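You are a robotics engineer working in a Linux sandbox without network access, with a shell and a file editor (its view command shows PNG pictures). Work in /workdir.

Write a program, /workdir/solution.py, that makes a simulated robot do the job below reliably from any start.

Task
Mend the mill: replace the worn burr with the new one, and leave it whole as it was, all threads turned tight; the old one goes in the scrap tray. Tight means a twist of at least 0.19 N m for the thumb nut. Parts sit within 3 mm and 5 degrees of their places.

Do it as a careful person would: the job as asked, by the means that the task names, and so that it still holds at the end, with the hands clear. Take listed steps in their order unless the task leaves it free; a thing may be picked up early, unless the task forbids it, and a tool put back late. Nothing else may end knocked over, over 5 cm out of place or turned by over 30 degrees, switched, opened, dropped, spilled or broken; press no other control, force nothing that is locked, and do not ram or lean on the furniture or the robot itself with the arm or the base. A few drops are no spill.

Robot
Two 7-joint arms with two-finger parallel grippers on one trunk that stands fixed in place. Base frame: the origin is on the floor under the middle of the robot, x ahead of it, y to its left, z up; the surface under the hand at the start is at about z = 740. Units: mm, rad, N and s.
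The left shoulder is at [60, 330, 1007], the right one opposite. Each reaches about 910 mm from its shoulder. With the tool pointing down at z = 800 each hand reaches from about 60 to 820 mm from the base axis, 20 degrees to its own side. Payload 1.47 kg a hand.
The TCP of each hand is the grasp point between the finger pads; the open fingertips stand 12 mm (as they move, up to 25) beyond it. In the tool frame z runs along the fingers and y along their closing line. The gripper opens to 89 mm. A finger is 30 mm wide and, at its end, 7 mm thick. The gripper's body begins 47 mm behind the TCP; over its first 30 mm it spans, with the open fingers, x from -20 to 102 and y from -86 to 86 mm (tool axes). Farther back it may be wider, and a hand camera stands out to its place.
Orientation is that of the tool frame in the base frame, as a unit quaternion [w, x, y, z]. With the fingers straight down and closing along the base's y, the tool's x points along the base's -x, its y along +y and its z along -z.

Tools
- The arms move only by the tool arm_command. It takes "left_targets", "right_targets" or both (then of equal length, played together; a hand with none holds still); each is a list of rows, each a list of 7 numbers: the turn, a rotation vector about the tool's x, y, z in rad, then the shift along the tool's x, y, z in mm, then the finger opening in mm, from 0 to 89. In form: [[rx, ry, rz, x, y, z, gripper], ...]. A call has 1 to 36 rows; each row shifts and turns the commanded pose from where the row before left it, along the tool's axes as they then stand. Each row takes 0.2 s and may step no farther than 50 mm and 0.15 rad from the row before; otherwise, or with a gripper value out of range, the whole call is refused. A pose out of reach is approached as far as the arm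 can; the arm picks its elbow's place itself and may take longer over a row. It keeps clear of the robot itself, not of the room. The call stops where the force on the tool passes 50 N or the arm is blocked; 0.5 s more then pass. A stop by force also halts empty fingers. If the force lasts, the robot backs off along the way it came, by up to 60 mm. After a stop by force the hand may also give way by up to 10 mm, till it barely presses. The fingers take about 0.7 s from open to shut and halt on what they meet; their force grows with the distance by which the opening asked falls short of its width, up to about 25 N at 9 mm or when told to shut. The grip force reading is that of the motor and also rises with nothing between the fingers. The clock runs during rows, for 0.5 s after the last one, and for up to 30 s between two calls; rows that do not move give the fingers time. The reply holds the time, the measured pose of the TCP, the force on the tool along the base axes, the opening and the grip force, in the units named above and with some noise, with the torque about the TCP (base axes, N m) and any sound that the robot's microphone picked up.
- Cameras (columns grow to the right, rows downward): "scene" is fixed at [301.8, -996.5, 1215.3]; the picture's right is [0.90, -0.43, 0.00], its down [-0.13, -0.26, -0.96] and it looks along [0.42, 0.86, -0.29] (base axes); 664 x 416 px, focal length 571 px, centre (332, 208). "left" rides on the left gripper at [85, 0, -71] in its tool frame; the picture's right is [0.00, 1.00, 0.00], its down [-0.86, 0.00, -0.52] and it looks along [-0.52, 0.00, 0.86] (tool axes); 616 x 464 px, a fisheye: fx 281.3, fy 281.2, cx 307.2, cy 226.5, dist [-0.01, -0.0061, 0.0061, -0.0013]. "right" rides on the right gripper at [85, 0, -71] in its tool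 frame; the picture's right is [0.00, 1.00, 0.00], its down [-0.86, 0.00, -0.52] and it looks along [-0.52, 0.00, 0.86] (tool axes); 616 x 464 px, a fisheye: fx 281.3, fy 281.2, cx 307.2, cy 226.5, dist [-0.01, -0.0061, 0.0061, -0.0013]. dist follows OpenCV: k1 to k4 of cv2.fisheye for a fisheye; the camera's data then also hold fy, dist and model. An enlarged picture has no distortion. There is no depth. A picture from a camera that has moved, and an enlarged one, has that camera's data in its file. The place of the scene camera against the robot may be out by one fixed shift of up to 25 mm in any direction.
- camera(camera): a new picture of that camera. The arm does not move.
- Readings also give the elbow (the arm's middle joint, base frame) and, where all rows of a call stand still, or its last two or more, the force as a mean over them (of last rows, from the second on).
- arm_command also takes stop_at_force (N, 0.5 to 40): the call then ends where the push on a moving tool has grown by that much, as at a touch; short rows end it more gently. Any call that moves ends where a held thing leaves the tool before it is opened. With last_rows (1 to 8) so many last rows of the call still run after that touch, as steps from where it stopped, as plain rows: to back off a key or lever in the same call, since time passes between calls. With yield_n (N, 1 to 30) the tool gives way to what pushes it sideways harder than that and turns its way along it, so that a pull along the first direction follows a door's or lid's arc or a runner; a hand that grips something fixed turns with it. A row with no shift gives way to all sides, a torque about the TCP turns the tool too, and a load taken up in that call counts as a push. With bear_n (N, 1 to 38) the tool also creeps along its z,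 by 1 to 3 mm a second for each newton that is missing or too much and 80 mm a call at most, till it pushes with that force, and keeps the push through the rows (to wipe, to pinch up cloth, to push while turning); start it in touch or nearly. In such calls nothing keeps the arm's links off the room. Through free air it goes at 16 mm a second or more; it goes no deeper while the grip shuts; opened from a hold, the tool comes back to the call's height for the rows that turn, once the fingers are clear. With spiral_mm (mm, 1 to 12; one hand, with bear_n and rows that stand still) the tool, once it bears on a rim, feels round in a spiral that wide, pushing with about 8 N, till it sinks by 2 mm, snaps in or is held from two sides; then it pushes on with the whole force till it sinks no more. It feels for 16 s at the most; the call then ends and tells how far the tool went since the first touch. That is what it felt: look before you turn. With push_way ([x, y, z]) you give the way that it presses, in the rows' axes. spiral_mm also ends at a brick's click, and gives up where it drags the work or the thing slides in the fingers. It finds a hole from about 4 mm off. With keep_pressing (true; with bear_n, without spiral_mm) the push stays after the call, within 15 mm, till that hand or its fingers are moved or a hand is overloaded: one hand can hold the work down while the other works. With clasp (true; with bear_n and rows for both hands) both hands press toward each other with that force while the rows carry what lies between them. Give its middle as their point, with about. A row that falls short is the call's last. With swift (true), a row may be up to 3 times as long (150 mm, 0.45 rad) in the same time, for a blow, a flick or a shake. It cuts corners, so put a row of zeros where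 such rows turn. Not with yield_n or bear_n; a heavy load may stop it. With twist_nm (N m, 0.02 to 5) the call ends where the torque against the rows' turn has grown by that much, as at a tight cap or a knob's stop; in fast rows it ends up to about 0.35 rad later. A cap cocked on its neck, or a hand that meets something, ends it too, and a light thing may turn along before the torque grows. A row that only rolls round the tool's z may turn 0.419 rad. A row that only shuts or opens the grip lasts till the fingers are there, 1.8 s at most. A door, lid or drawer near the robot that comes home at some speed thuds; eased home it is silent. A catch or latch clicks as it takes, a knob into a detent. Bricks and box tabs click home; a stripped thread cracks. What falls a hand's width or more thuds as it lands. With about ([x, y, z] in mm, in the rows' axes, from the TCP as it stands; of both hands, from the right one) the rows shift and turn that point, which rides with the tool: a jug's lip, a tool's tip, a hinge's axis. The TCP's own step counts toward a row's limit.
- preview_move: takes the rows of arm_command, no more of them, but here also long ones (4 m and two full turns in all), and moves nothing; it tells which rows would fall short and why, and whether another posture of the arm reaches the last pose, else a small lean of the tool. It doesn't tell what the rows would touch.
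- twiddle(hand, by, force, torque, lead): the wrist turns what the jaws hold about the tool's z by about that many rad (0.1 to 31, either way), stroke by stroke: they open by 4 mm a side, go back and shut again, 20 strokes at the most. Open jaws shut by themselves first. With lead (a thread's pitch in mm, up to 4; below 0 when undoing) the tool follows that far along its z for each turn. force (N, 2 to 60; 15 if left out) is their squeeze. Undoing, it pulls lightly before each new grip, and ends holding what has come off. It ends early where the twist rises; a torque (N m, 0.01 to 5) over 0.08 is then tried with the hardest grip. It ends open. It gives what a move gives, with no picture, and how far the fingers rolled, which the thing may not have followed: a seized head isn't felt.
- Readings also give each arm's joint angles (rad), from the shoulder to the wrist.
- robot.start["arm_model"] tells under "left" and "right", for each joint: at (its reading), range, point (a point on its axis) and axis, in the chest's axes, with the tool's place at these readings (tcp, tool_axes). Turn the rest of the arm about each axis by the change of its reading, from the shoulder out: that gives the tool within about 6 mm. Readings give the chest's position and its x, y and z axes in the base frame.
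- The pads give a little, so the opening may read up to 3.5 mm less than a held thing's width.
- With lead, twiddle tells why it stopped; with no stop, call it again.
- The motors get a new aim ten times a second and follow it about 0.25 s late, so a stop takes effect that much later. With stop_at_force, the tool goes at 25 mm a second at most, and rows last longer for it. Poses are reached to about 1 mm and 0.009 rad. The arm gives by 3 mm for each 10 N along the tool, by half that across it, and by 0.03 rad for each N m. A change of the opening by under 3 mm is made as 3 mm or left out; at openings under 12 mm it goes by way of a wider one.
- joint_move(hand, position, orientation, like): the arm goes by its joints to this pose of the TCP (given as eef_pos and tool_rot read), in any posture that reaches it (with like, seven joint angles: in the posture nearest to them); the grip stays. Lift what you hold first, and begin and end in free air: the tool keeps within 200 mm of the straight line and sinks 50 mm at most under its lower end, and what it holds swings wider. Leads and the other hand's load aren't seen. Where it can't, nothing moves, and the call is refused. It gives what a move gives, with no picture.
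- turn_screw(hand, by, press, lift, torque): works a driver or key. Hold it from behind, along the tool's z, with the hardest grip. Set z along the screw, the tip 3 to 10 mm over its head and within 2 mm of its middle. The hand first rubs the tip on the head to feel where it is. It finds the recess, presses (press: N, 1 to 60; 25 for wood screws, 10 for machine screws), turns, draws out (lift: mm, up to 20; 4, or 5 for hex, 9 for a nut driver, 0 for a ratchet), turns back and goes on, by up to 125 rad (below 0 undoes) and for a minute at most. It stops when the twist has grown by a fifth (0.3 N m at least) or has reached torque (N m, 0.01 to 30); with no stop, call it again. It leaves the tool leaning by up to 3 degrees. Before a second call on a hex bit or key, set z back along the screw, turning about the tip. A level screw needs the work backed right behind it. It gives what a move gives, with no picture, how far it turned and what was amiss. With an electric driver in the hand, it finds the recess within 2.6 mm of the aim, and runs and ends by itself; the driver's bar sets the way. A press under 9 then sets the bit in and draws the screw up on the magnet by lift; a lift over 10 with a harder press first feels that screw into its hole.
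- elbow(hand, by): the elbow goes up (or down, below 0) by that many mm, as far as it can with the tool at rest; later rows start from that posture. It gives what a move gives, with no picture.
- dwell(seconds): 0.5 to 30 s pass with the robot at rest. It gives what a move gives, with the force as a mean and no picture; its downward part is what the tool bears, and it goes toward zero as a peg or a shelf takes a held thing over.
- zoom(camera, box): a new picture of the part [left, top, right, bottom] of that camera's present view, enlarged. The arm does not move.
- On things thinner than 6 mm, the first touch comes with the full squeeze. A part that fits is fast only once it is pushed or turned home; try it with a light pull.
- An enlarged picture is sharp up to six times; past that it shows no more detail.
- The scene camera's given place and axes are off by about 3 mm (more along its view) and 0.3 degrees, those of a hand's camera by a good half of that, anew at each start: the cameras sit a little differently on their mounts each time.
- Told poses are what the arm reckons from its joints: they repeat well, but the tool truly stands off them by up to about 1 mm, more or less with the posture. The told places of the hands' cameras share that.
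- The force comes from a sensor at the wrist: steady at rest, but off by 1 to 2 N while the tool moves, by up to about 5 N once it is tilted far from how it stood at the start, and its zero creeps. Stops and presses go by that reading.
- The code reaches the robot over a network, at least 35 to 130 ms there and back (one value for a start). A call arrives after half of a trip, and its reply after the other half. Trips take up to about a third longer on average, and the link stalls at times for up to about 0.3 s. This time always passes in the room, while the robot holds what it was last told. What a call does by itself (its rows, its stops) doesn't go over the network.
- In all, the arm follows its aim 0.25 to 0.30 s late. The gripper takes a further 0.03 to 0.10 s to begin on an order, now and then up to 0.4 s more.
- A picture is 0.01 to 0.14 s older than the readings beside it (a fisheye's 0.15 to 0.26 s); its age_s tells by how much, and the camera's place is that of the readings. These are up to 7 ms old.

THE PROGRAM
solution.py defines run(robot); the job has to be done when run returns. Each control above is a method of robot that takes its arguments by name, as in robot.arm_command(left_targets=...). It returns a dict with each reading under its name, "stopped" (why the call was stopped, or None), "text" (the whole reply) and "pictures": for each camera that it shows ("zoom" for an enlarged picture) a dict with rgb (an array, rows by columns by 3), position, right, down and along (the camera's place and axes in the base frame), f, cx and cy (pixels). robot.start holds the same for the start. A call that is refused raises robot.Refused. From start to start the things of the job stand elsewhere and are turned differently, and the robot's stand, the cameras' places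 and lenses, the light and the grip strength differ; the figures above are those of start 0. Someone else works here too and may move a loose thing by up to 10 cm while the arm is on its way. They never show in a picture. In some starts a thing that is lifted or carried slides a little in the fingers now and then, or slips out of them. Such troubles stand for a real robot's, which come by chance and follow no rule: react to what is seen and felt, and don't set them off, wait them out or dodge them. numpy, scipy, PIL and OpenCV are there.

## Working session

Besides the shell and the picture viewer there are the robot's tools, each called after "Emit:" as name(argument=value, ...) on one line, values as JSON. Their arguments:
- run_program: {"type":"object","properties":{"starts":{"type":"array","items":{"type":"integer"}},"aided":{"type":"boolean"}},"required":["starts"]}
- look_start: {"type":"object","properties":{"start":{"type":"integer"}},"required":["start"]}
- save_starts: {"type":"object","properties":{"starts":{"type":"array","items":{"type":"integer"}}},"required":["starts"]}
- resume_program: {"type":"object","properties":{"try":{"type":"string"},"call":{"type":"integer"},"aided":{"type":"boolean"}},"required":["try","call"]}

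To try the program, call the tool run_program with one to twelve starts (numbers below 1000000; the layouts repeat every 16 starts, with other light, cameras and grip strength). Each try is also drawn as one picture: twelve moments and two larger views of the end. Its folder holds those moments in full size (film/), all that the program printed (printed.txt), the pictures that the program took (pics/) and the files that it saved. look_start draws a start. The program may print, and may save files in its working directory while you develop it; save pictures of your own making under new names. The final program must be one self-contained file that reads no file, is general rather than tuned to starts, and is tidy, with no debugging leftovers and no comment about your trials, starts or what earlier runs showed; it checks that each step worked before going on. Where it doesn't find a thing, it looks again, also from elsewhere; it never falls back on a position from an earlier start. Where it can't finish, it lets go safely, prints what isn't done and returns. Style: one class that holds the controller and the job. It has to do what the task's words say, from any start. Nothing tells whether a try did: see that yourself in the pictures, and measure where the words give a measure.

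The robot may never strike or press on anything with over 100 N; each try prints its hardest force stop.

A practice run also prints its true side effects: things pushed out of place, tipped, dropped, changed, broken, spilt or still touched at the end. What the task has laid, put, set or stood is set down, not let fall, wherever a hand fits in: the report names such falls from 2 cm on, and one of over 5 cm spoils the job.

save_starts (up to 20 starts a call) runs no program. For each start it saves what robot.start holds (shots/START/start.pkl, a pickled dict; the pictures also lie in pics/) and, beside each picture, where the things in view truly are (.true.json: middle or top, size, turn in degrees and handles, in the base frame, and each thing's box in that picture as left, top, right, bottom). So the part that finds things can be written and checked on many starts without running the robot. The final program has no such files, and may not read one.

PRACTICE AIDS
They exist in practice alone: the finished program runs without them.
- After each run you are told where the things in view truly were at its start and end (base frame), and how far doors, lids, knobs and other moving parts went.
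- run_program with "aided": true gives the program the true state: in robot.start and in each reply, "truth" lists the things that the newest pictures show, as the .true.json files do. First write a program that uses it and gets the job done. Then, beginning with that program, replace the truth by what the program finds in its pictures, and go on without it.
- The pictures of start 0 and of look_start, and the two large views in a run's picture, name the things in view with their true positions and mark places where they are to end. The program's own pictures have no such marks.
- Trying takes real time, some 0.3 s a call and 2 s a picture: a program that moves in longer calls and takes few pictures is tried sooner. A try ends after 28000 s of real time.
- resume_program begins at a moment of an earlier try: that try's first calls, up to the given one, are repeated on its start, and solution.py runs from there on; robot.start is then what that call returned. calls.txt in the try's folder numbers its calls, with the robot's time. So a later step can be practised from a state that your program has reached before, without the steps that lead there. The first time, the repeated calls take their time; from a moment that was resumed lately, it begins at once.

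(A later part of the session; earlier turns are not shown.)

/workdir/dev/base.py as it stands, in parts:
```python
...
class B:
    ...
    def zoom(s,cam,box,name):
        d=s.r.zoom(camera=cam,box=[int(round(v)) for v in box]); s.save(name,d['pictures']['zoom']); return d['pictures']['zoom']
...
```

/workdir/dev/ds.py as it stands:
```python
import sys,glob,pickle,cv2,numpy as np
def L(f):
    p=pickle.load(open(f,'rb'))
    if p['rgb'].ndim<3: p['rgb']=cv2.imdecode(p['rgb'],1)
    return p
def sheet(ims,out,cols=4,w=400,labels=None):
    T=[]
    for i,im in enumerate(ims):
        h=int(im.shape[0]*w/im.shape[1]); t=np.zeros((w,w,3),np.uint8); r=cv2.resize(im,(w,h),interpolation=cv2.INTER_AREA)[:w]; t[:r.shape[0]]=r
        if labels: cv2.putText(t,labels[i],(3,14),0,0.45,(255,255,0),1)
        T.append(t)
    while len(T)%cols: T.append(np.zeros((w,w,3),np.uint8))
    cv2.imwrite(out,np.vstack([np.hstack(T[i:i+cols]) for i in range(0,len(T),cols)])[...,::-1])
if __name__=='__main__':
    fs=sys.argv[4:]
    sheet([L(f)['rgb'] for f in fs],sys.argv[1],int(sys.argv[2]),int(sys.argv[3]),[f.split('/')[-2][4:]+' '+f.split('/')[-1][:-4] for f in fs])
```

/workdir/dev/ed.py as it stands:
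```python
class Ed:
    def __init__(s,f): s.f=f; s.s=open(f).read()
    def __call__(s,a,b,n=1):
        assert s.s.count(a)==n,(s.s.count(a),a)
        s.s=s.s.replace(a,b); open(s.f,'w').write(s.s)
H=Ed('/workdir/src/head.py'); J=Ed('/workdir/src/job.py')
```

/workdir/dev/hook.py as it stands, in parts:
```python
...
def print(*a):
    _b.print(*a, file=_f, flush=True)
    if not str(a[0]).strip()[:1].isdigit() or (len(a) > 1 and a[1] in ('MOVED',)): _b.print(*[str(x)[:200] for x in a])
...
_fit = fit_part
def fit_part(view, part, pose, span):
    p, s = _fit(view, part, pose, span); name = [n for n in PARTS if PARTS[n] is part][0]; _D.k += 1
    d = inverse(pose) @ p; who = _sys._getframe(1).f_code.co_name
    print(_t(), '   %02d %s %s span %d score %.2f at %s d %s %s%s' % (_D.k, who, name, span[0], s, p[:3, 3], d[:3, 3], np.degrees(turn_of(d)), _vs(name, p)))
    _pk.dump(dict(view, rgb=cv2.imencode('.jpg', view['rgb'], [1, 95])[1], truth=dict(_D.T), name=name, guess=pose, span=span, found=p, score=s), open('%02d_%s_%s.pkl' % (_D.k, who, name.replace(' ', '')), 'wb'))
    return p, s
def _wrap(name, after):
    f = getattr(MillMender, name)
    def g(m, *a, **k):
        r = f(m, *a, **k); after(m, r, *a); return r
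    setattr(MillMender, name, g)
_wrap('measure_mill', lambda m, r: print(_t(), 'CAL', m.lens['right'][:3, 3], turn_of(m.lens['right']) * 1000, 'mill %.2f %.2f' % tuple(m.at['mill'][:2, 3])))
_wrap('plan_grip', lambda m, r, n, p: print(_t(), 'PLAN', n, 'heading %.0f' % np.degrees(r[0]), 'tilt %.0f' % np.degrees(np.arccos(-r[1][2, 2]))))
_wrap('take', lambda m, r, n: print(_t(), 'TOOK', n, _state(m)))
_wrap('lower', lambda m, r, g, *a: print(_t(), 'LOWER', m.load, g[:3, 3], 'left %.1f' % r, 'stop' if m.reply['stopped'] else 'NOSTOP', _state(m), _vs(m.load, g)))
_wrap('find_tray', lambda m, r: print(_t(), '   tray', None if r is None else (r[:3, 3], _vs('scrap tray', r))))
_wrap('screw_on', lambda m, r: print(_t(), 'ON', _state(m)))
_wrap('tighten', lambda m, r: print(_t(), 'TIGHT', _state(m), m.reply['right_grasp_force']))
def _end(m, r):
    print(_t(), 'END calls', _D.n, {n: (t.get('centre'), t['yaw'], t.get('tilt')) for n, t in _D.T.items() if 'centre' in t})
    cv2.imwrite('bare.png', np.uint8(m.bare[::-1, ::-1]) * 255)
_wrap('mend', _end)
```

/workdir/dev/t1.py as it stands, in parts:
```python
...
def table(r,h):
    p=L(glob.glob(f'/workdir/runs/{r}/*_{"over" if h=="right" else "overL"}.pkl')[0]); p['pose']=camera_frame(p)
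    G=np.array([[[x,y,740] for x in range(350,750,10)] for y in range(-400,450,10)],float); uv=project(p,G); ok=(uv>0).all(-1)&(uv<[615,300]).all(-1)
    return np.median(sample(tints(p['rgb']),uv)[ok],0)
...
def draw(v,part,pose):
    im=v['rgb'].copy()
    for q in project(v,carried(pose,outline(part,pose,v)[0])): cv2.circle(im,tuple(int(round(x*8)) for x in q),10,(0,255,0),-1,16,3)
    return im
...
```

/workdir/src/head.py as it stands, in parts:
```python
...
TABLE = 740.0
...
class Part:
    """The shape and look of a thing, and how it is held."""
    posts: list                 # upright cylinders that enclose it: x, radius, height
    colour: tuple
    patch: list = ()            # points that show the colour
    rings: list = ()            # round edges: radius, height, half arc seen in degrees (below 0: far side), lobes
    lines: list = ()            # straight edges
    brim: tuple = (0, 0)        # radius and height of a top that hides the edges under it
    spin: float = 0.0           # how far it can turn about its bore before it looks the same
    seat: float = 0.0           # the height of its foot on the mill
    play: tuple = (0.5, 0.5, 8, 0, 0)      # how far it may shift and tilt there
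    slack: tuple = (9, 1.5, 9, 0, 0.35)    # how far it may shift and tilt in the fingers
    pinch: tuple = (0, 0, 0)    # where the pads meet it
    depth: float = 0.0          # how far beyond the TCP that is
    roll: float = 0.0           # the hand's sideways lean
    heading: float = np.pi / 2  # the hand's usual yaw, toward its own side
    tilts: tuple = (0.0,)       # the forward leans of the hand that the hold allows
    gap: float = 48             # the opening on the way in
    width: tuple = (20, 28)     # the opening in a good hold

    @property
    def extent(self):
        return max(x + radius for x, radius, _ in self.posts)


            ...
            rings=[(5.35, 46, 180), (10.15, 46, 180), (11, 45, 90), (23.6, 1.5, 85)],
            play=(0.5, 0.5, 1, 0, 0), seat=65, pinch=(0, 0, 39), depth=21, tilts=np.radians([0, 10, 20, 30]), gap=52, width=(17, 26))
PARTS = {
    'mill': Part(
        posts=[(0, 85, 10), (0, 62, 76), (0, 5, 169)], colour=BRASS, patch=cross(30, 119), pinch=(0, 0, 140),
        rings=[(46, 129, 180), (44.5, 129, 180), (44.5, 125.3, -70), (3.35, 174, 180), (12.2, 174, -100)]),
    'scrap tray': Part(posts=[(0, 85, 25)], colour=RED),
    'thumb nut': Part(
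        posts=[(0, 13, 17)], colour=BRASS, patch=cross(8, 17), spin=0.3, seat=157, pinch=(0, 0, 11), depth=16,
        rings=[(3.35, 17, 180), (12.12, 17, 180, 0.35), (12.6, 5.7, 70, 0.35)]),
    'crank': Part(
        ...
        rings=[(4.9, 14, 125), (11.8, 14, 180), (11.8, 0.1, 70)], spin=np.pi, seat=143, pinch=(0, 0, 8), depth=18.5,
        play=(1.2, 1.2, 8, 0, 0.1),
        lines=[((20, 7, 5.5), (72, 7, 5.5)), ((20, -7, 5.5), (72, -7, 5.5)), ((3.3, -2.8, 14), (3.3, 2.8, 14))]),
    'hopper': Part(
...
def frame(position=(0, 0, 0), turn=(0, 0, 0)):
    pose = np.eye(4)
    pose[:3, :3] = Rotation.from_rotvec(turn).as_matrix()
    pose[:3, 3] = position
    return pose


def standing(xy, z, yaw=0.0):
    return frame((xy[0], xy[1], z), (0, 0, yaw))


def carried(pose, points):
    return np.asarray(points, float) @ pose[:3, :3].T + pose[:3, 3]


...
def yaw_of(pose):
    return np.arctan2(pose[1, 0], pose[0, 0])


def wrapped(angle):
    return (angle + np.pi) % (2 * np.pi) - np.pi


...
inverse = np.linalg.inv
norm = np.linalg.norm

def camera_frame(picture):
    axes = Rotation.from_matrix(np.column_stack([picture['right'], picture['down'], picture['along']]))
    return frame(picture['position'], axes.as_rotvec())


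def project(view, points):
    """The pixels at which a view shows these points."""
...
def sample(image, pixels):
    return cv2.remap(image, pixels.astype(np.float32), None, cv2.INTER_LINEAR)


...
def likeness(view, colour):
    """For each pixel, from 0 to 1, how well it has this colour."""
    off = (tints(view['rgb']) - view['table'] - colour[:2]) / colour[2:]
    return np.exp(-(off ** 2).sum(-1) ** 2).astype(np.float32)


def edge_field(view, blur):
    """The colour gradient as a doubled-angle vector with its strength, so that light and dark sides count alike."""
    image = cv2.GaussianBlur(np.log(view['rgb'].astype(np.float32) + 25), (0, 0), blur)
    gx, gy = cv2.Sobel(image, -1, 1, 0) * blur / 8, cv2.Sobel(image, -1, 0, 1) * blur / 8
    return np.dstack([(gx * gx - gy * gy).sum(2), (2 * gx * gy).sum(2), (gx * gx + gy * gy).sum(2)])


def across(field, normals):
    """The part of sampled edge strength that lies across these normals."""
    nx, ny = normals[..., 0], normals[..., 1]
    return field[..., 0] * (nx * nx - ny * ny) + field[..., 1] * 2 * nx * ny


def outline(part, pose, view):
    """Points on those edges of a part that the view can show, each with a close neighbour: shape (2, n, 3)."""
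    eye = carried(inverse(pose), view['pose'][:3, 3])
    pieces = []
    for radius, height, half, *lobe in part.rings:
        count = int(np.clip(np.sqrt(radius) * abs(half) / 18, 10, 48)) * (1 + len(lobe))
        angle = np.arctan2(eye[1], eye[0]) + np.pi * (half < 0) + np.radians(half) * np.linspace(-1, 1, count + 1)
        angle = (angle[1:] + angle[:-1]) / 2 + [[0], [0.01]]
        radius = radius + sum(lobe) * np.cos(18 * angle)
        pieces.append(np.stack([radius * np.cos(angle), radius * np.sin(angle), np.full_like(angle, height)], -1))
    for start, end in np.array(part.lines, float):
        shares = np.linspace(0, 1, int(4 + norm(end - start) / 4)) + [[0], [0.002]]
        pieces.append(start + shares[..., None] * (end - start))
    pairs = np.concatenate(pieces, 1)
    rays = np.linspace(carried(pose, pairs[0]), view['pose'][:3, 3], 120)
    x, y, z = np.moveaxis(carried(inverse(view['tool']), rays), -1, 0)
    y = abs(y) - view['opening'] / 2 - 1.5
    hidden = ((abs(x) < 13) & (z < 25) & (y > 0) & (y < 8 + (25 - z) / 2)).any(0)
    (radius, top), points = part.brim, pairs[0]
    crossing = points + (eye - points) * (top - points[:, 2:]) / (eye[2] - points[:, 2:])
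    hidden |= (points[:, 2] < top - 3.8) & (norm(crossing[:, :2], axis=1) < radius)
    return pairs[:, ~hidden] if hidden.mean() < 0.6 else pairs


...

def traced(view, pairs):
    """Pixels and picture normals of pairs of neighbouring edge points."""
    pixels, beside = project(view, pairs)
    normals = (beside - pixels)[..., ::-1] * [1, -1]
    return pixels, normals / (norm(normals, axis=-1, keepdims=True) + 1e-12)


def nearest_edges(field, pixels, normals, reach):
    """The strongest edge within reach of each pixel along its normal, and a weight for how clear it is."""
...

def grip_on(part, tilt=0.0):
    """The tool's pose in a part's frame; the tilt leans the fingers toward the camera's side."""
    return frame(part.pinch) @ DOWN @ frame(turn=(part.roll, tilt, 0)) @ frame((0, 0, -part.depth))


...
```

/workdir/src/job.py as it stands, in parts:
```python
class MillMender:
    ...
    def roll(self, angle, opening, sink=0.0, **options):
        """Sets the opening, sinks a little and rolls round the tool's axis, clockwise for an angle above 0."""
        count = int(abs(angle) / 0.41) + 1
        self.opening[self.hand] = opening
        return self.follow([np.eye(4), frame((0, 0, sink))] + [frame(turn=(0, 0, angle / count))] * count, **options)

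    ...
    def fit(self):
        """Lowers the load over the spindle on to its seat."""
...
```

View /workdir/pics/s1.png

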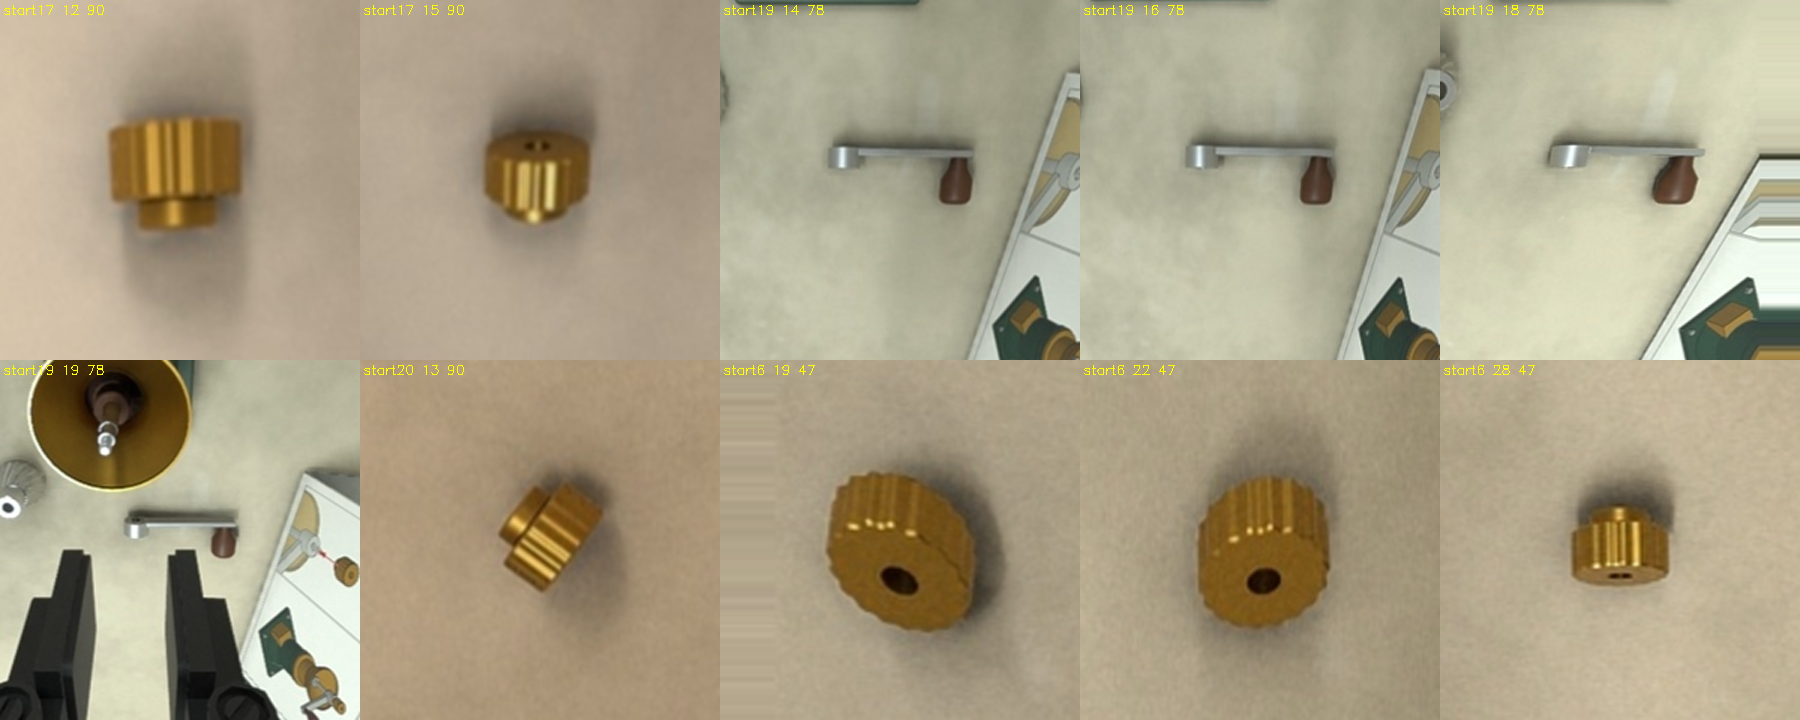

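```bash
cd /workdir/runs; grep -A4 "LOWER thumb.*903.*left [2-9]" 0[12]*/log.txt | sed 's/ q \[[^]]*\]//; s/  */ /g; s/.log.txt.//' | cut -c1-185; awk '$2>380 && $2<425' 021_start25/calls.txt | tr '\n' ';'
```

```text
016_start12 386.5 LOWER thumb nut [ 629.8 -108.8 903. ] left 4.0 stop r p [ 630. -108.6 933.9] tw 1.20 F [0.5 0.2 0.1] T -0.01 o 24.0 err [-0.2 1.2 -4. ] yaw -22.0 tilt 0
016_start12 403.9 TEXT the right tool went since the first touch: [-0.1, 0.1, -1.4]
016_start12 485.4 ON r p [ 630.7 -111.3 922.7] tw -1.13 F [0.3 1. 0.1] T -0.24 o 24.0
016_start12 507.6 TIGHT r p [ 630.1 -109.7 923.3] tw 0.35 F [ 3.6 -2.2 0.3] T 0.3 o 24.0 28.1
016_start12 511.3 46 find thumb nut span 0 score 0.91 at [ 629.6 -108.9 897. ] d [ 0.1 -0.2 0. ] [ 0. 0. -15.3] err [-0.4 1.1 0. ] yaw -25.0 tilt 0
--
016_start13 416.6 LOWER thumb nut [ 680.5 -111.3 903. ] left 3.4 stop r p [ 681.4 -110.6 934.1] tw 1.23 F [-0.7 -0.2 -0.4] T 0.0 o 24.0 err [-0.5 -1.3 -4. ] yaw -22.0 tilt 0
016_start13 424.8 TEXT the right tool went since the first touch: [-0.1, 0.0, -0.3]
016_start13 424.8 STOP stopped in row 3 (right hand): it sank and bears again, or is held from two sides; the commanded pose is now the measured one r p [ 680.9 -111.1 929.8] tw 1.22 F 
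016_start13 431.1 SLID thumb nut [ 0.6 -1.8 18. ] [-0.4 1.1 18.3] tilt 0 [680.0, -110.0, 911.0] r p [ 681. -110.6 929.3] tw -1.99 F [3.3 1. 3. ] T 0.03 o 24.0
016_start13 501.0 ON r p [ 680.8 -110.9 925. ] tw -1.08 F [-0.2 0.5 0.4] T -0.24 o 24.0
--
021_start22 412.6 LOWER thumb nut [628.3 -60.3 903. ] left 3.8 stop r p [630.2 -60.4 933.4] tw 1.13 F [ 0.5 0.1 -0.5] T -0.01 o 24.1 err [-1.7 -0.3 -4. ] yaw -67.0 tilt 0
021_start22 419.8 TEXT the right tool went since the first touch: [-0.2, 0.2, -0.5]
021_start22 419.8 STOP stopped in row 3 (right hand): it sank and bears again, or is held from two sides; the commanded pose is now the measured one r p [629.6 -60.3 928.9] tw 1.12 F [-
021_start22 493.7 SLID thumb nut [ 1.1 0.2 18.3] [-2.5 -0.2 18.6] tilt 0 [630.0, -60.0, 905.0] r p [631.7 -61.8 923.6] tw -1.14 F [ 4.2 -0.3 0.5] T -0.19 o 25.2
021_start22 493.7 ON r p [631.7 -61.8 923.6] tw -1.14 F [ 4.2 -0.3 0.5] T -0.19 o 25.2
--
021_start23 417.6 LOWER thumb nut [ 631.2 -109.5 903. ] left 4.7 stop r p [ 630.5 -109.2 934.4] tw 1.20 F [-2.1 -0.9 -0.6] T 0.0 o 23.9 err [ 0.2 0.5 -5. ] yaw -22.0 tilt 0
021_start23 423.4 TEXT the right tool went since the first touch: [-0.5, -0.5, -4.8]
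021_start23 423.4 STOP stopped in row 3 (right hand): it sank and bears again, or is held from two sides; the commanded pose is now the measured one r p [ 629.9 -109.6 929.6] tw 1.21 F 
021_start23 498.2 ON r p [ 629.3 -109.3 925.2] tw -1.09 F [ 1. -0.2 0.3] T -0.2 o 25.6
021_start23 505.9 TIGHT r p [ 630.2 -109. 923.5] tw 0.96 F [-2.2 -1.6 0.2] T 0.42 o 24.4 27.3
--
021_start24 426.3 LOWER thumb nut [630.4 40.1 903. ] left 3.2 stop r p [629.7 40.4 933.1] tw 0.99 F [-3.6 -0.6 -1.1] T 0.01 o 24.1 err [-0.6 0.1 -4. ] yaw -67.0 tilt 0
021_start24 431.9 TEXT the right tool went since the first touch: [-0.4, -0.2, -4.9]
021_start24 431.9 STOP stopped in row 3 (right hand): it sank and bears again, or is held from two sides; the commanded pose is now the measured one r p [629.3 39.9 929. ] tw 0.99 F [-1
021_start24 509.0 ON r p [628.2 41.3 925.1] tw -1.28 F [-1.4 -0.6 0. ] T -0.11 o 24.1
021_start24 518.7 TIGHT r p [629.3 39.7 923.3] tw 0.90 F [-3.8 -2.8 1. ] T 0.31 o 24.4 28.1
--
021_start25 387.7 LOWER thumb nut [ 680.1 -161.4 903. ] left 4.2 stop r p [ 681. -161.9 933.9] tw 1.31 F [-0.4 0.6 -0.3] T 0.0 o 24.0 err [-0.9 -1.4 -4. ] yaw -22.0 tilt 0
021_start25 405.0 TEXT the right tool went since the first touch: [-0.2, 0.0, -1.4]
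021_start25 418.9 SLID thumb nut [ 1.7 0.2 18.2] [-1.8 0.5 14.6] tilt 0 [680.0, -160.0, 910.0] r p [ 680.2 -161.9 924.6] tw -2.00 F [7.4 1. 0.3] T 0.02 o 24.0
021_start25 468.5 MOVED mill crank [680.0, -204.0, 899.0] -> [ 667. -202. 902.] -107.0 1
021_start25 483.4 ON r p [ 678.9 -158.6 921. ] tw 1.92 F [-0.5 -0.1 1.3] T 0.01 o 24.0
259 380.1 s arm_command;260 381.9 s arm_command;261 383.5 s arm_command;262 384.6 s dwell;263 384.6 s zoom;264 385.7 s arm_command;265 387.7 s arm_command;266 405.0 s arm_command;267 405.8 s arm_command;268 411.0 s arm_command;269 414.6 s arm_command;270 415.3 s arm_command;271 418.9 s arm_command;272 422.5 s arm_command;273 423.3 s arm_command;
```

```bash
cd /workdir; cat > solution.py <<'E'
import numpy as np, cv2
def run(robot):
    def show(tag,d):
        t=[t for t in d.get('truth',[]) if t['name']=='thumb nut']
        print(tag,d['right_eef_pos'],d['right_force'],d['right_wrist_torque'],[(x['centre'],x['yaw'],x['tilt'],x['foot_top_z']) for x in t], (d['stopped'] or '')[:20])
    def pic(n):
        cv2.imwrite(n,robot.zoom(camera='right',box=[262,250,352,340])['pictures']['zoom']['rgb'][...,::-1])
    show('start',robot.dwell(seconds=0.5)); pic('a.png')
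    R=lambda x=0,y=0,z=0,rz=0:[0,0,rz,x,y,z,0]
    for k,(x,y) in enumerate([(0,0),(0.8,0),(-0.8,0.8),(-0.8,-0.8),(0.8,-0.8)]):
        robot.arm_command(right_targets=[R(z=-5),R(x=x,y=y),R(),R()])
        d=robot.arm_command(right_targets=[R(z=2)]*5,stop_at_force=5); show((x,y),d); pic('b%d.png'%k)
        if d['right_eef_pos'][2]<931: break
E
```

```text
(no output)
```

Emit:
resume_program(try="021_start25", call=265, aided=true)

```text
start 25: the program ran to its end; ended at 392 s after 5 calls; force stops 0; side effects: ml nut is still touched; picture: runs/022_start25/film.png
truly, at the start (base frame, mm): new burr middle [821.0, -169.0, 763.0], turned -142.0 degrees; brass hopper middle [680.0, -160.0, 839.0], turned -90.0 degrees; mill crank middle [680.0, -203.0, 902.0], turned -90.0 degrees; thumb nut middle [680.0, -160.0, 905.0], turned -90.0 degrees; worn burr middle [680.0, -160.0, 828.0], turned -90.0 degrees; scrap top [522.0, 212.0, 744.0], turned -84.0 degrees; scrap tray middle [522.0, 212.0, 752.0], turned -84.0 degrees
truly, at the end (base frame, mm): new burr middle [680.0, -160.0, 828.0], turned -90.0 degrees; brass hopper middle [680.0, -160.0, 839.0], turned -90.0 degrees; mill crank middle [680.0, -204.0, 899.0], turned -90.0 degrees; thumb nut middle [680.0, -160.0, 911.0], turned -22.0 degrees; worn burr middle [523.0, 210.0, 767.0], turned -90.0 degrees; scrap top [522.0, 212.0, 744.0], turned -84.0 degrees; scrap tray middle [522.0, 212.0, 752.0], turned -84.0 degrees; leaflet middle [889.0, -519.0, 873.0], turned -79.0 degrees
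start [680.9, -161.8, 934.4] [-0.6, 0.3, -0.4] [-0.04, -0.02, 0.0] [([681.0, -160.0, 916.0], -22.0, 0, [907.0, 925.0])] 
(0, 0) [680.4, -161.4, 929.8] [-0.5, 0.3, 0.3] [-0.03, 0.01, 0.01] [([680.0, -160.0, 911.0], -22.0, 0, [903.0, 920.0])] stopped in row 5 (ri
```

```bash
cd /workdir; cp -r src src_v1
cd dev; cat t1.py | head -40; python - <<'E'
from ed import *
H('''    brim: tuple = (0, 0)        # radius and height of a top that hides the edges under it
''','''    brim: tuple = (0, 0)        # radius and height of a top that hides the edges under it
    bodies: list = ()           # its round bodies: x, and the corners (radius, height) of a cut, anticlockwise
    rests: list = ()            # the turns in which it can lie after a fall, in degrees
    handle: tuple = (0, 0, 0)   # where the pads meet it then
''')
H('''            play=(0.5, 0.5, 1, 0, 0), seat=65,''','''            bodies=[(0, [(5.35, 0), (22.5, 0), (23.6, 1.5), (12.5, 30), (11, 30), (11, 45.5), (5.35, 46)])],
            rests=[(0, 107, 0)], handle=(0, 0, 45),
            play=(0.5, 0.5, 1, 0, 0), seat=65,''')
H('''        rings=[(3.35, 17, 180), (12.12, 17, 180, 0.35), (12.6, 5.7, 70, 0.35)]),''','''        rings=[(3.35, 17, 180), (12.12, 17, 180, 0.35), (12.6, 5.7, 70, 0.35)],
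        bodies=[(0, [(3.35, 0), (8, 0), (8, 5), (12.7, 5.3), (12.7, 17), (3.35, 17)])],
        rests=[(0, 47, 0), (0, 90, 0), (0, 180, 0)], handle=(0, 0, 11)),''')
H('''        play=(1.2, 1.2, 8, 0, 0.1),
''','''        play=(1.2, 1.2, 8, 0, 0.1), rests=[(82, 0, 0), (-82, 0, 0)], handle=(86, 0, 27),
        bodies=[(0, [(4.9, 0), (11.8, 0), (11.8, 14), (4.9, 14)]),
                (86, [(0, 6), (7, 6), (7.5, 13), (12, 24), (12, 33), (10.5, 36.5), (7, 38), (0, 38)])],
''')
a=H.s.index('def outline('); b=H.s.index('def traced(')
H(H.s[a:b],'''def circle(radius, height, angle):
    return np.stack(np.broadcast_arrays(radius * np.cos(angle), radius * np.sin(angle), height), -1)


def line(start, end):
    shares = np.linspace(0, 1, int(4 + norm(np.subtract(end, start)) / 4)) + [[0], [0.002]]
    return start + shares[..., None] * np.subtract(end, start)


def top_edges(part, eye):
    """The round edges of an upright part that show from a point in its frame."""
    for radius, height, half, *lobe in part.rings:
        count = int(np.clip(np.sqrt(radius) * abs(half) / 18, 10, 48)) * (1 + len(lobe))
        angle = np.arctan2(eye[1], eye[0]) + np.pi * (half < 0) + np.radians(half) * np.linspace(-1, 1, count + 1)
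        angle = (angle[1:] + angle[:-1]) / 2 + [[0], [0.01]]
        yield circle(radius + sum(lobe) * np.cos(18 * angle), height, angle)


def side_edges(part, eye):
    """The sharp corners and the silhouette of a part's round bodies, from any point in its frame."""
    for x, cut in part.bodies:
        cut, toward, distance = np.array(cut, float), np.arctan2(eye[1], eye[0] - x), np.hypot(eye[1], eye[0] - x)
        runs = np.roll(cut, -1, 0) - cut
        normals = runs[:, ::-1] * [1, -1] / norm(runs, axis=1, keepdims=True)
        outward, needed = normals[:, 0] * distance, (normals * (cut - (0, eye[2]))).sum(1)
        for i, (radius, height) in enumerate(cut):
            angle = np.linspace(-np.pi, np.pi, int(8 * np.sqrt(radius)), endpoint=False)
            before, after = (outward[face] * np.cos(angle) > needed[face] for face in (i - 1, i))
            shown = (before != after) | before & (normals[i - 1] @ normals[i] < 0.6)
            yield circle(radius, height, toward + angle[shown] + [[0], [0.01]]) + (x, 0, 0)
            if abs(needed[i]) < outward[i] and runs[i, 1] > 3:
                for angle in toward + np.arccos(needed[i] / outward[i]) * np.array([-1, 1]):
                    yield line(*(circle(*cut[i] + share * runs[i], angle) + (x, 0, 0) for share in (0.15, 0.85)))


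def inside(part, points):
    """Which points lie within the round bodies of a part."""
    within = np.zeros(points.shape[:-1], bool)
    for x, cut in part.bodies:
        radius, height = np.hypot(points[..., 0] - x, points[..., 1]), points[..., 2]
        for (r0, z0), (r1, z1) in zip(cut, cut[1:] + cut[:1]):
            within ^= ((z0 > height) != (z1 > height)) & (radius + 0.1 < r0 + (r1 - r0) * (height - z0) / (z1 - z0 or 1))
    return within


def outline(part, pose, view):
    """Points on those edges of a part that the view can show, each with a close neighbour: shape (2, n, 3)."""
    eye = carried(inverse(pose), view['pose'][:3, 3])
    edges = side_edges if tipped(pose) else top_edges
    pairs = np.concatenate([*edges(part, eye), *(line(*ends) for ends in part.lines)], 1)
    rays = np.linspace(pairs[0], eye, 200)[1:]
    x, y, z = np.moveaxis(carried(inverse(view['tool']) @ pose, rays), -1, 0)
    y = abs(y) - view['opening'] / 2 - 1.5
    hidden = ((abs(x) < 13) & (z < 25) & (y > 0) & (y < 8 + (25 - z) / 2)).any(0)
    if tipped(pose):
        hidden |= inside(part, rays).any(0)
    else:
        (radius, top), points = part.brim, pairs[0]
        crossing = points + (eye - points) * (top - points[:, 2:]) / (eye[2] - points[:, 2:])
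        hidden |= (points[:, 2] < top - 3.8) & (norm(crossing[:, :2], axis=1) < radius)
    return pairs[:, ~hidden] if hidden.mean() < 0.7 else pairs


def shifted(points, axes, moves):
    """Points, given in some axes, in the base frame after each small move (turn, then shift) in those axes."""
    turns = Rotation.from_rotvec(moves[:, 3:]).as_matrix().transpose(0, 2, 1)
    return carried(axes, points[..., None, :, :] @ turns + moves[:, None, :3])


''')
H('''def wrapped(angle):''','''def tipped(pose):
    return pose[2, 2] < 0.94


def wrapped(angle):''')
H('''def camera_frame(picture):''','''def level_axes(part, pose):
    """Level axes at the point where a part is held; for a tipped part, x lies under its bore."""
    x, y, z = pose[:3, 2]
    *xy, height = carried(pose, part.handle if tipped(pose) else part.pinch)
    return standing(xy, height, np.arctan2(y, x) if abs(z) < 0.94 else yaw_of(pose))


def skin(part):
    """Points all over the round bodies of a part."""
    angle = np.radians(np.arange(0, 360, 30))
    return np.vstack([circle(*corner, angle) + (x, 0, 0) for x, cut in part.bodies for corner in cut])


def resting(part, pose):
    """The pose, raised or lowered till the part touches the table."""
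    return frame((0, 0, TABLE - carried(pose, skin(part))[:, 2].min())) @ pose


def camera_frame(picture):''')
a=H.s.index('def fit_part('); b=H.s.index('def grip_on(')
H(H.s[a:b],'''def fit_part(view, part, pose, span):
    """Searches round a pose, by the span of three shifts and three turns in its level axes, for the best fit of a part.

    Gives that pose and its score: the share of the part's edges that show there, less if the colour is wrong.
    """
    span, axes = np.array(span, float), level_axes(part, pose)
    pairs, patch = (carried(inverse(axes) @ pose, points) for points in (outline(part, pose, view), part.patch))
    colour, random = likeness(view, part.colour), np.random.default_rng(0)

    def tint(moves):
        return sample(colour, project(view, shifted(patch, axes, moves))).mean(1)

    def score(moves, blur, every=1):
        pixels, normals = traced(view, shifted(pairs[:, ::every], axes, moves))
        found = sample(fields[blur], pixels)
        return (across(found, normals) / (found[..., 2] + 0.025 ** 2)).mean(1) - np.maximum(0, 0.35 - tint(moves))

    def settled(move, first):
        probes = np.vstack([np.zeros(6), np.eye(6) * 1e-3])
        for blur, reach in ((0.8, 2.5), (0.4, 1.6), (0.4, 1.0), (0.2, 0.7), (0.2, 0.5), (0.2, 0.5))[first:]:
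            pixels, normals = traced(view, shifted(pairs, axes, move + probes))
            found, weight = nearest_edges(fields[blur], pixels[0], normals[0], max(2.0, reach * scale))
            miss = ((pixels - found) * normals[0]).sum(-1)
            weight = weight / np.hypot(1, miss[0] / max(1.0, blur * scale))
            slopes = (miss[1:] - miss[0]).T * 1e3 * span * weight[:, None]
            step = np.linalg.solve(slopes.T @ slopes + 4 * np.eye(6), slopes.T @ (miss[0] * weight))
            move = np.clip(move - span * step, -span, span)
        return move

    moves = random.uniform(-1, 1, (1 + int(span[0] * span[1] / 900), 6000, 6)) * span
    close = moves[0] * random.uniform(0, 1, (6000, 1)) ** np.array([1, 1, 1, 1, 1, 0])
    moves = np.vstack([some[tint(some) > 0.1] for some in moves])[:36000]
    if not len(moves):
        return pose, 0.0
    scale = view['f'] / norm((axes - view['pose'])[:3, 3])
    fields = {blur: edge_field(view, max(0.9, blur * scale)) for blur in (1.4, 0.8, 0.4, 0.2)}
    scores = np.concatenate([score(some, 1.4, 2) for some in np.array_split(moves, 1 + len(moves) // 3000)])
    seeds = [np.zeros(6), *close[np.argsort(-score(close, 0.4, 2))[:3]]]
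    moves = np.repeat(moves[np.argsort(-scores)[:100]], 40, 0)
    moves = np.clip(moves + random.normal(size=moves.shape) * [1, 1, 1, 0.025, 0.025, 0.025], -span, span)
    moves[::2, 5] = random.uniform(-1, 1, len(moves) // 2) * span[5]
    moves = moves[np.argsort(-score(moves, 0.8, 2))]
    while len(moves) and len(seeds) < 22:
        seeds.append(moves[0])
        moves = moves[norm((moves - moves[0]) * [1, 1, 1, 30, 30, 30], axis=1) > 1.5]
    moves = np.array([settled(seed, first) for seed in seeds for first in (0, 3)])
    scores = (score(moves, 0.2) + score(moves, 0.4)) / 2
    move = moves[scores.argmax()]
    return axes @ frame(move[:3], move[3:]) @ inverse(axes) @ pose, scores.max()


def best_fit(view, part, poses, span):
    return max((fit_part(view, part, pose, span) for pose in poses), key=lambda fit: fit[1])


def lying_poses(part, xy):
    """The poses, 30 degrees apart, in which a fallen part may lie with its handle over a point."""
    for rest in part.rests:
        for yaw in np.radians(np.arange(0, 360, 360 if 180 in rest else 30)):
            pose = frame(turn=(0, 0, yaw)) @ frame(turn=np.radians(rest)) @ frame(np.negative(part.handle))
            yield resting(part, standing(xy, 0) @ pose)


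''')
E
cat > t10.py <<'E'
# tipped search on all saved wide views: t10.py runs...
from ds import *
sys.path.insert(0,'../src'); from head import *
from t1 import draw
import time, multiprocessing as mp
np.set_printoptions(precision=1,suppress=True)
TN={'crank':'mill crank','hopper':'brass hopper'}
def job(f):
    v=L(f); t=v['truth'].get(TN.get(v['name'],v['name'])); part=PARTS[v['name']]
    if not t or v['span'][0]<20 or not part.rests: return
    t0=time.time(); p,s=best_fit(v,part,lying_poses(part,v['guess'][:2,3]),(130,130,0,0,0.1,0.27))
    c=carried(p,{'crank':(43,0,19),'thumb nut':(0,0,8.5)}.get(v['name'],(0,0,23)))
    return f,v['name'],t['tilt'],s,v['score'],c-t['centre'],np.degrees(np.arccos(p[2,2])),norm(np.array(t['centre'])[:2]-v['guess'][:2,3],np.inf),time.time()-t0,p
if __name__=='__main__':
    cv2.setNumThreads(1)
    fs=[f for r in sys.argv[1:] for f in sorted(glob.glob('../runs/%s/*_find_*.pkl'%r))]
    R=[r for r in mp.Pool().map(job,fs,1) if r]; ims=[];lab=[]
    for f,n,tt,s,s0,e,tl,d,dt,p in R:
        if s>0.3 or d<135: print(f[8:],'true tilt',tt,'score %.2f up %.2f'%(s,s0),e,'tilt %.0f d %.0f %.0fs'%(tl,d,dt))
        if s>0.4:
            v=L(f); u=project(v,level_axes(PARTS[n],p)[:3,3]); im=draw(v,PARTS[n],p); h=120 if n=='crank' else 60
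            ims.append(cv2.resize(cv2.getRectSubPix(im,(2*h,2*h),tuple(map(float,u))),(300,300))); lab.append(f[12:].split('_find')[0]+' %.2f'%s)
    sheet(ims[:30],'../pics/s1.png',6,300,lab)
E
nproc; OMP_NUM_THREADS=1 python t10.py 021_start17 021_start19 021_start20 016_start4 016_start6 016_start7
```

```text
import sys,time; sys.path[:0]=['/workdir/dev','/workdir/src']
from ds import *
from head import *
np.set_printoptions(precision=2,suppress=True,linewidth=190)
RUNS=['011_start0','011_start3','012_start1','012_start3','012_start5','012_start6','012_start7']
CAL=pickle.load(open('/workdir/dev/cal.pkl','rb')); CAL['012_start5']=np.array([0,0,0,0,0,0,.25,2.4])
TN={'thumb nut':'thumb nut','crank':'mill crank','hopper':'brass hopper','worn burr':'worn burr','new burr':'new burr'}
def table(r,h):
    p=L(glob.glob(f'/workdir/runs/{r}/*_{"over" if h=="right" else "overL"}.pkl')[0]); p['pose']=camera_frame(p)
    G=np.array([[[x,y,740] for x in range(350,750,10)] for y in range(-400,450,10)],float); uv=project(p,G); ok=(uv>0).all(-1)&(uv<[615,300]).all(-1)
    return np.median(sample(tints(p['rgb']),uv)[ok],0)
def V(r,tag,k=0):
    f=sorted(glob.glob(f'/workdir/runs/{r}/*_{tag}.pkl'))
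    if not f: return None
    p=L(f[k]); c=CAL[r] if p['hand']=='right' else np.zeros(8)
    p['pose']=camera_frame(p)@frame(c[:3],c[3:6]); p['table']=table(r,p['hand']); p['shift']=c[6:8]
    T=np.eye(4); T[:3,3],T[:3,:3]=p['tool']; p['T']=p['tool']=T; return p
def true(p,n):
    t=p['truth'][TN[n]]; c=np.array(t['centre'][:2])+p['shift']; a=np.radians(t['yaw'])
    if n=='crank': c-=43*np.array([np.cos(a),np.sin(a)])
    return standing(c,t['foot_top_z'][0],a),t
def draw(v,part,pose):
    im=v['rgb'].copy()
    for q in project(v,carried(pose,outline(part,pose,v)[0])): cv2.circle(im,tuple(int(round(x*8)) for x in q),10,(0,255,0),-1,16,3)
    return im
if __name__=='__main__':
  ims=[]
  for tag,n in [('nut_in','thumb nut'),('thumb_fit','thumb nut'),('worn_in','worn burr'),('new_fit','new burr'),('mill_fit','crank'),('hop_in','hopper'),('brass_fit','hopper')]:
    for r in RUNS:
        v=V(r,tag)
        if v is None: continue
        part=PARTS[n]; p0=v['T']@inverse(grip_on(part)); t0=time.time()
        span=[8,8,8,.2,.2,0] if n=='hopper' else [9,1.5,9,0,.35,.2*(n in('crank','thumb nut'))]
        pose,e=fit_part(v,part,p0,span); c=0; d=inverse(p0)@pose; T,t=true(v,n)
        print(tag,r,'rel',d[:3,3],np.degrees(turn_of(d)),'vs truth',(pose-T)[:3,3],'tilt',t['tilt'],'e %.2f c %.2f  %.1fs'%(e,c,time.time()-t0))
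        if r in('011_start0','012_start1','012_start7'): ims.append(draw(v,part,pose))
  sheet(ims,'/workdir/pics/s1.png',5,380)
2
021_start17/08_find_newburr.pkl true tilt 0 score 0.57 up 0.69 [-114.4  158.7   -8. ] tilt 101 d 80 7s
021_start17/12_find_thumbnut.pkl true tilt 90 score 0.52 up 0.42 [ 1.2  1.9 -0.5] tilt 43 d 104 7s
021_start17/14_find_thumbnut.pkl true tilt 90 score 0.47 up 0.14 [  69.9 -210.4   -0.2] tilt 53 d 154 6s
021_start17/15_find_thumbnut.pkl true tilt 90 score 0.68 up 0.52 [ 1.2  2.6 -0.3] tilt 47 d 58 6s
021_start17/17_find_thumbnut.pkl true tilt 90 score 0.51 up 0.21 [  60.2 -256.     0.7] tilt 89 d 154 7s
021_start17/18_find_thumbnut.pkl true tilt 90 score 0.53 up 0.05 [-2.2  3.2 -0.4] tilt 45 d 142 5s
021_start17/19_find_thumbnut.pkl true tilt 90 score 0.34 up 0.20 [  69.  -224.5   -0.2] tilt 52 d 354 3s
021_start17/20_find_thumbnut.pkl true tilt 90 score 0.54 up 0.22 [ 174.6 -227.6    0.7] tilt 90 d 354 6s
021_start17/23_find_thumbnut.pkl true tilt 90 score 0.69 up 0.36 [ 401.7 -440.4   -0.5] tilt 41 d 354 6s
021_start17/27_find_thumbnut.pkl true tilt 90 score 0.59 up 0.45 [ 396.2 -642.1   -0.2] tilt 53 d 554 8s
021_start19/08_find_newburr.pkl true tilt 0 score 0.60 up 0.84 [60.4 69.  -8. ] tilt 101 d 95 7s
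021_start19/14_find_crank.pkl true tilt 78 score 0.68 up 0.49 [-0.6  3.4  1.4] tilt 83 d 60 8s
021_start19/16_find_crank.pkl true tilt 78 score 0.66 up 0.49 [-0.6  3.7  1.6] tilt 84 d 35 8s
021_start19/19_find_crank.pkl true tilt 78 score 0.40 up 0.34 [-60.7 115.9   1.9] tilt 88 d 175 8s
021_start19/21_find_crank.pkl true tilt 78 score 0.70 up 0.28 [-0.2  3.   1.9] tilt 86 d 165 7s
021_start19/25_find_crank.pkl true tilt 78 score 0.33 up 0.63 [ 355.1 -307.2    1.2] tilt 80 d 225 7s
021_start20/08_find_newburr.pkl true tilt 0 score 0.59 up 0.85 [-70.3 182.   -8. ] tilt 101 d 65 6s
021_start20/11_find_thumbnut.pkl true tilt 90 score 0.51 up 0.27 [ 252.4 -114.3    0.5] tilt 86 d 216 6s
021_start20/12_find_thumbnut.pkl true tilt 90 score 0.41 up 0.32 [ 248.7 -103.     0.8] tilt 93 d 315 4s
021_start20/13_find_thumbnut.pkl true tilt 90 score 0.60 up 0.42 [2.6 3.7 0.8] tilt 92 d 115 6s
021_start20/15_find_thumbnut.pkl true tilt 90 score 0.52 up 0.24 [312.  -81.6   0.7] tilt 89 d 315 8s
021_start20/16_find_thumbnut.pkl true tilt 90 score 0.43 up 0.10 [ 242.9 -102.6   -0.5] tilt 43 d 153 5s
021_start20/18_find_thumbnut.pkl true tilt 90 score 0.61 up 0.33 [ 527.7 -217.9   -0.5] tilt 42 d 515 5s
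021_start20/19_find_thumbnut.pkl true tilt 90 score 0.37 up 0.22 [ 475.  -315.5   -0.2] tilt 51 d 353 4s
021_start20/21_find_thumbnut.pkl true tilt 90 score 0.61 up 0.52 [ 478.4 -491.6   -0.5] tilt 41 d 515 6s
021_start20/23_find_thumbnut.pkl true tilt 90 score 0.33 up -0.14 [ 441.3 -452.5   -0.2] tilt 53 d 553 4s
021_start20/25_find_thumbnut.pkl true tilt 90 score 0.63 up 0.44 [ 480.7 -465.9   -0.4] tilt 45 d 553 6s
016_start4/08_find_newburr.pkl true tilt 0 score 0.60 up 0.86 [-70.8 174.2  -8. ] tilt 101 d 63 6s
016_start4/22_find_wornburr.pkl true tilt 0 score 0.43 up 0.93 [-0.5  5.5 -8. ] tilt 101 d 1 3s
016_start4/27_find_newburr.pkl true tilt 0 score 0.59 up 0.83 [107.6 -41.6  -7.8] tilt 102 d 1 5s
016_start4/30_find_newburr.pkl true tilt 107 score 0.62 up 0.31 [ 0.  -0.7 -1.3] tilt 103 d 40 5s
016_start4/31_find_newburr.pkl true tilt 107 score 0.55 up 0.30 [ 25.  150.3  -0.9] tilt 104 d 23 6s
016_start4/32_find_newburr.pkl true tilt 107 score 0.55 up 0.42 [-30.5 262.3  -2. ] tilt 101 d 199 6s
016_start4/34_find_newburr.pkl true tilt 107 score 0.65 up 0.51 [232.9 -62.8  -2. ] tilt 101 d 223 6s
016_start4/36_find_newburr.pkl true tilt 107 score 0.41 up 0.25 [-48.7 150.3  -0.9] tilt 104 d 177 6s
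016_start4/37_find_newburr.pkl true tilt 107 score 0.52 up 0.25 [ 120.2 -104.6    0.5] tilt 108 d 201 6s
016_start4/38_find_newburr.pkl true tilt 107 score 0.59 up 0.43 [201.2 109.8  -2. ] tilt 101 d 223 6s
016_start4/40_find_newburr.pkl true tilt 107 score 0.54 up 0.70 [-84.9 269.1   0.6] tilt 108 d 199 6s
016_start4/42_find_newburr.pkl true tilt 107 score 0.60 up 0.52 [ 188.8 -201.    -2. ] tilt 101 d 223 6s
016_start4/45_find_newburr.pkl true tilt 107 score 0.53 up 0.41 [ 20.9 327.    0.1] tilt 107 d 399 5s
016_start4/47_find_newburr.pkl true tilt 107 score 0.59 up 0.09 [258.9 204.4  -2. ] tilt 101 d 399 5s
016_start4/48_find_newburr.pkl true tilt 107 score 0.54 up 0.46 [-85.1 269.    0.5] tilt 108 d 399 5s
016_start6/08_find_newburr.pkl true tilt 0 score 0.62 up 0.38 [152.6  45.9  -8. ] tilt 101 d 187 5s
016_start6/10_find_newburr.pkl true tilt 0 score 0.53 up 0.31 [ 273.8 -126.    -5.9] tilt 107 d 207 5s
016_start6/11_find_newburr.pkl true tilt 0 score 0.55 up 0.36 [153.2 122.3  -7.9] tilt 102 d 207 5s
016_start6/13_find_newburr.pkl true tilt 0 score 0.36 up 0.75 [99.  28.2 -5.4] tilt 109 d 102 5s
016_start6/19_find_thumbnut.pkl true tilt 47 score 0.73 up 0.44 [ 0.7 -0.4  0.8] tilt 51 d 129 7s
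016_start6/21_find_thumbnut.pkl true tilt 47 score 0.53 up 0.27 [ 170.9 -118.6    1.9] tilt 96 d 149 7s
016_start6/22_find_thumbnut.pkl true tilt 47 score 0.81 up 0.47 [ 0.5 -0.5  0.8] tilt 52 d 93 6s
016_start6/24_find_thumbnut.pkl true tilt 47 score 0.63 up 0.29 [ 268.4 -213.3    0.6] tilt 44 d 293 5s
016_start6/28_find_thumbnut.pkl true tilt 47 score 0.65 up 0.50 [ 2.  -0.   0.8] tilt 53 d 107 5s
016_start6/30_find_thumbnut.pkl true tilt 47 score 0.62 up 0.35 [ 310.1 -251.5    0.5] tilt 42 d 349 6s
016_start6/33_find_thumbnut.pkl true tilt 47 score 0.56 up 0.25 [ 288.6 -484.7    0.5] tilt 41 d 493 6s
016_start6/35_find_thumbnut.pkl true tilt 47 score 0.59 up 0.46 [ 256.1 -471.     1.5] tilt 84 d 493 6s
016_start7/08_find_newburr.pkl true tilt 0 score 0.62 up 0.89 [ 91.1 150.9  -6.6] tilt 105 d 43 6s
016_start7/22_find_wornburr.pkl true tilt 0 score 0.44 up 0.92 [ 1.3 -2.4 -8. ] tilt 101 d 1 4s
016_start7/25_find_wornburr.pkl true tilt 107 score 0.73 up 0.36 [-0.4 -0.4 -0.5] tilt 105 d 85 4s
016_start7/27_find_wornburr.pkl true tilt 107 score 0.65 up 0.28 [ 0.9 -0.9  0.8] tilt 109 d 146 3s
016_start7/28_find_wornburr.pkl true tilt 107 score 0.66 up 0.30 [ 1.8 -1.7 -1.9] tilt 102 d 56 4s
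016_start7/30_find_wornburr.pkl true tilt 107 score 0.44 up 0.27 [ 41.6 -17.7  -0.1] tilt 106 d 144 3s
016_start7/37_find_wornburr.pkl true tilt 107 score 0.33 up 0.52 [-163.4 -249.4    2.2] tilt 113 d 344 3s
```

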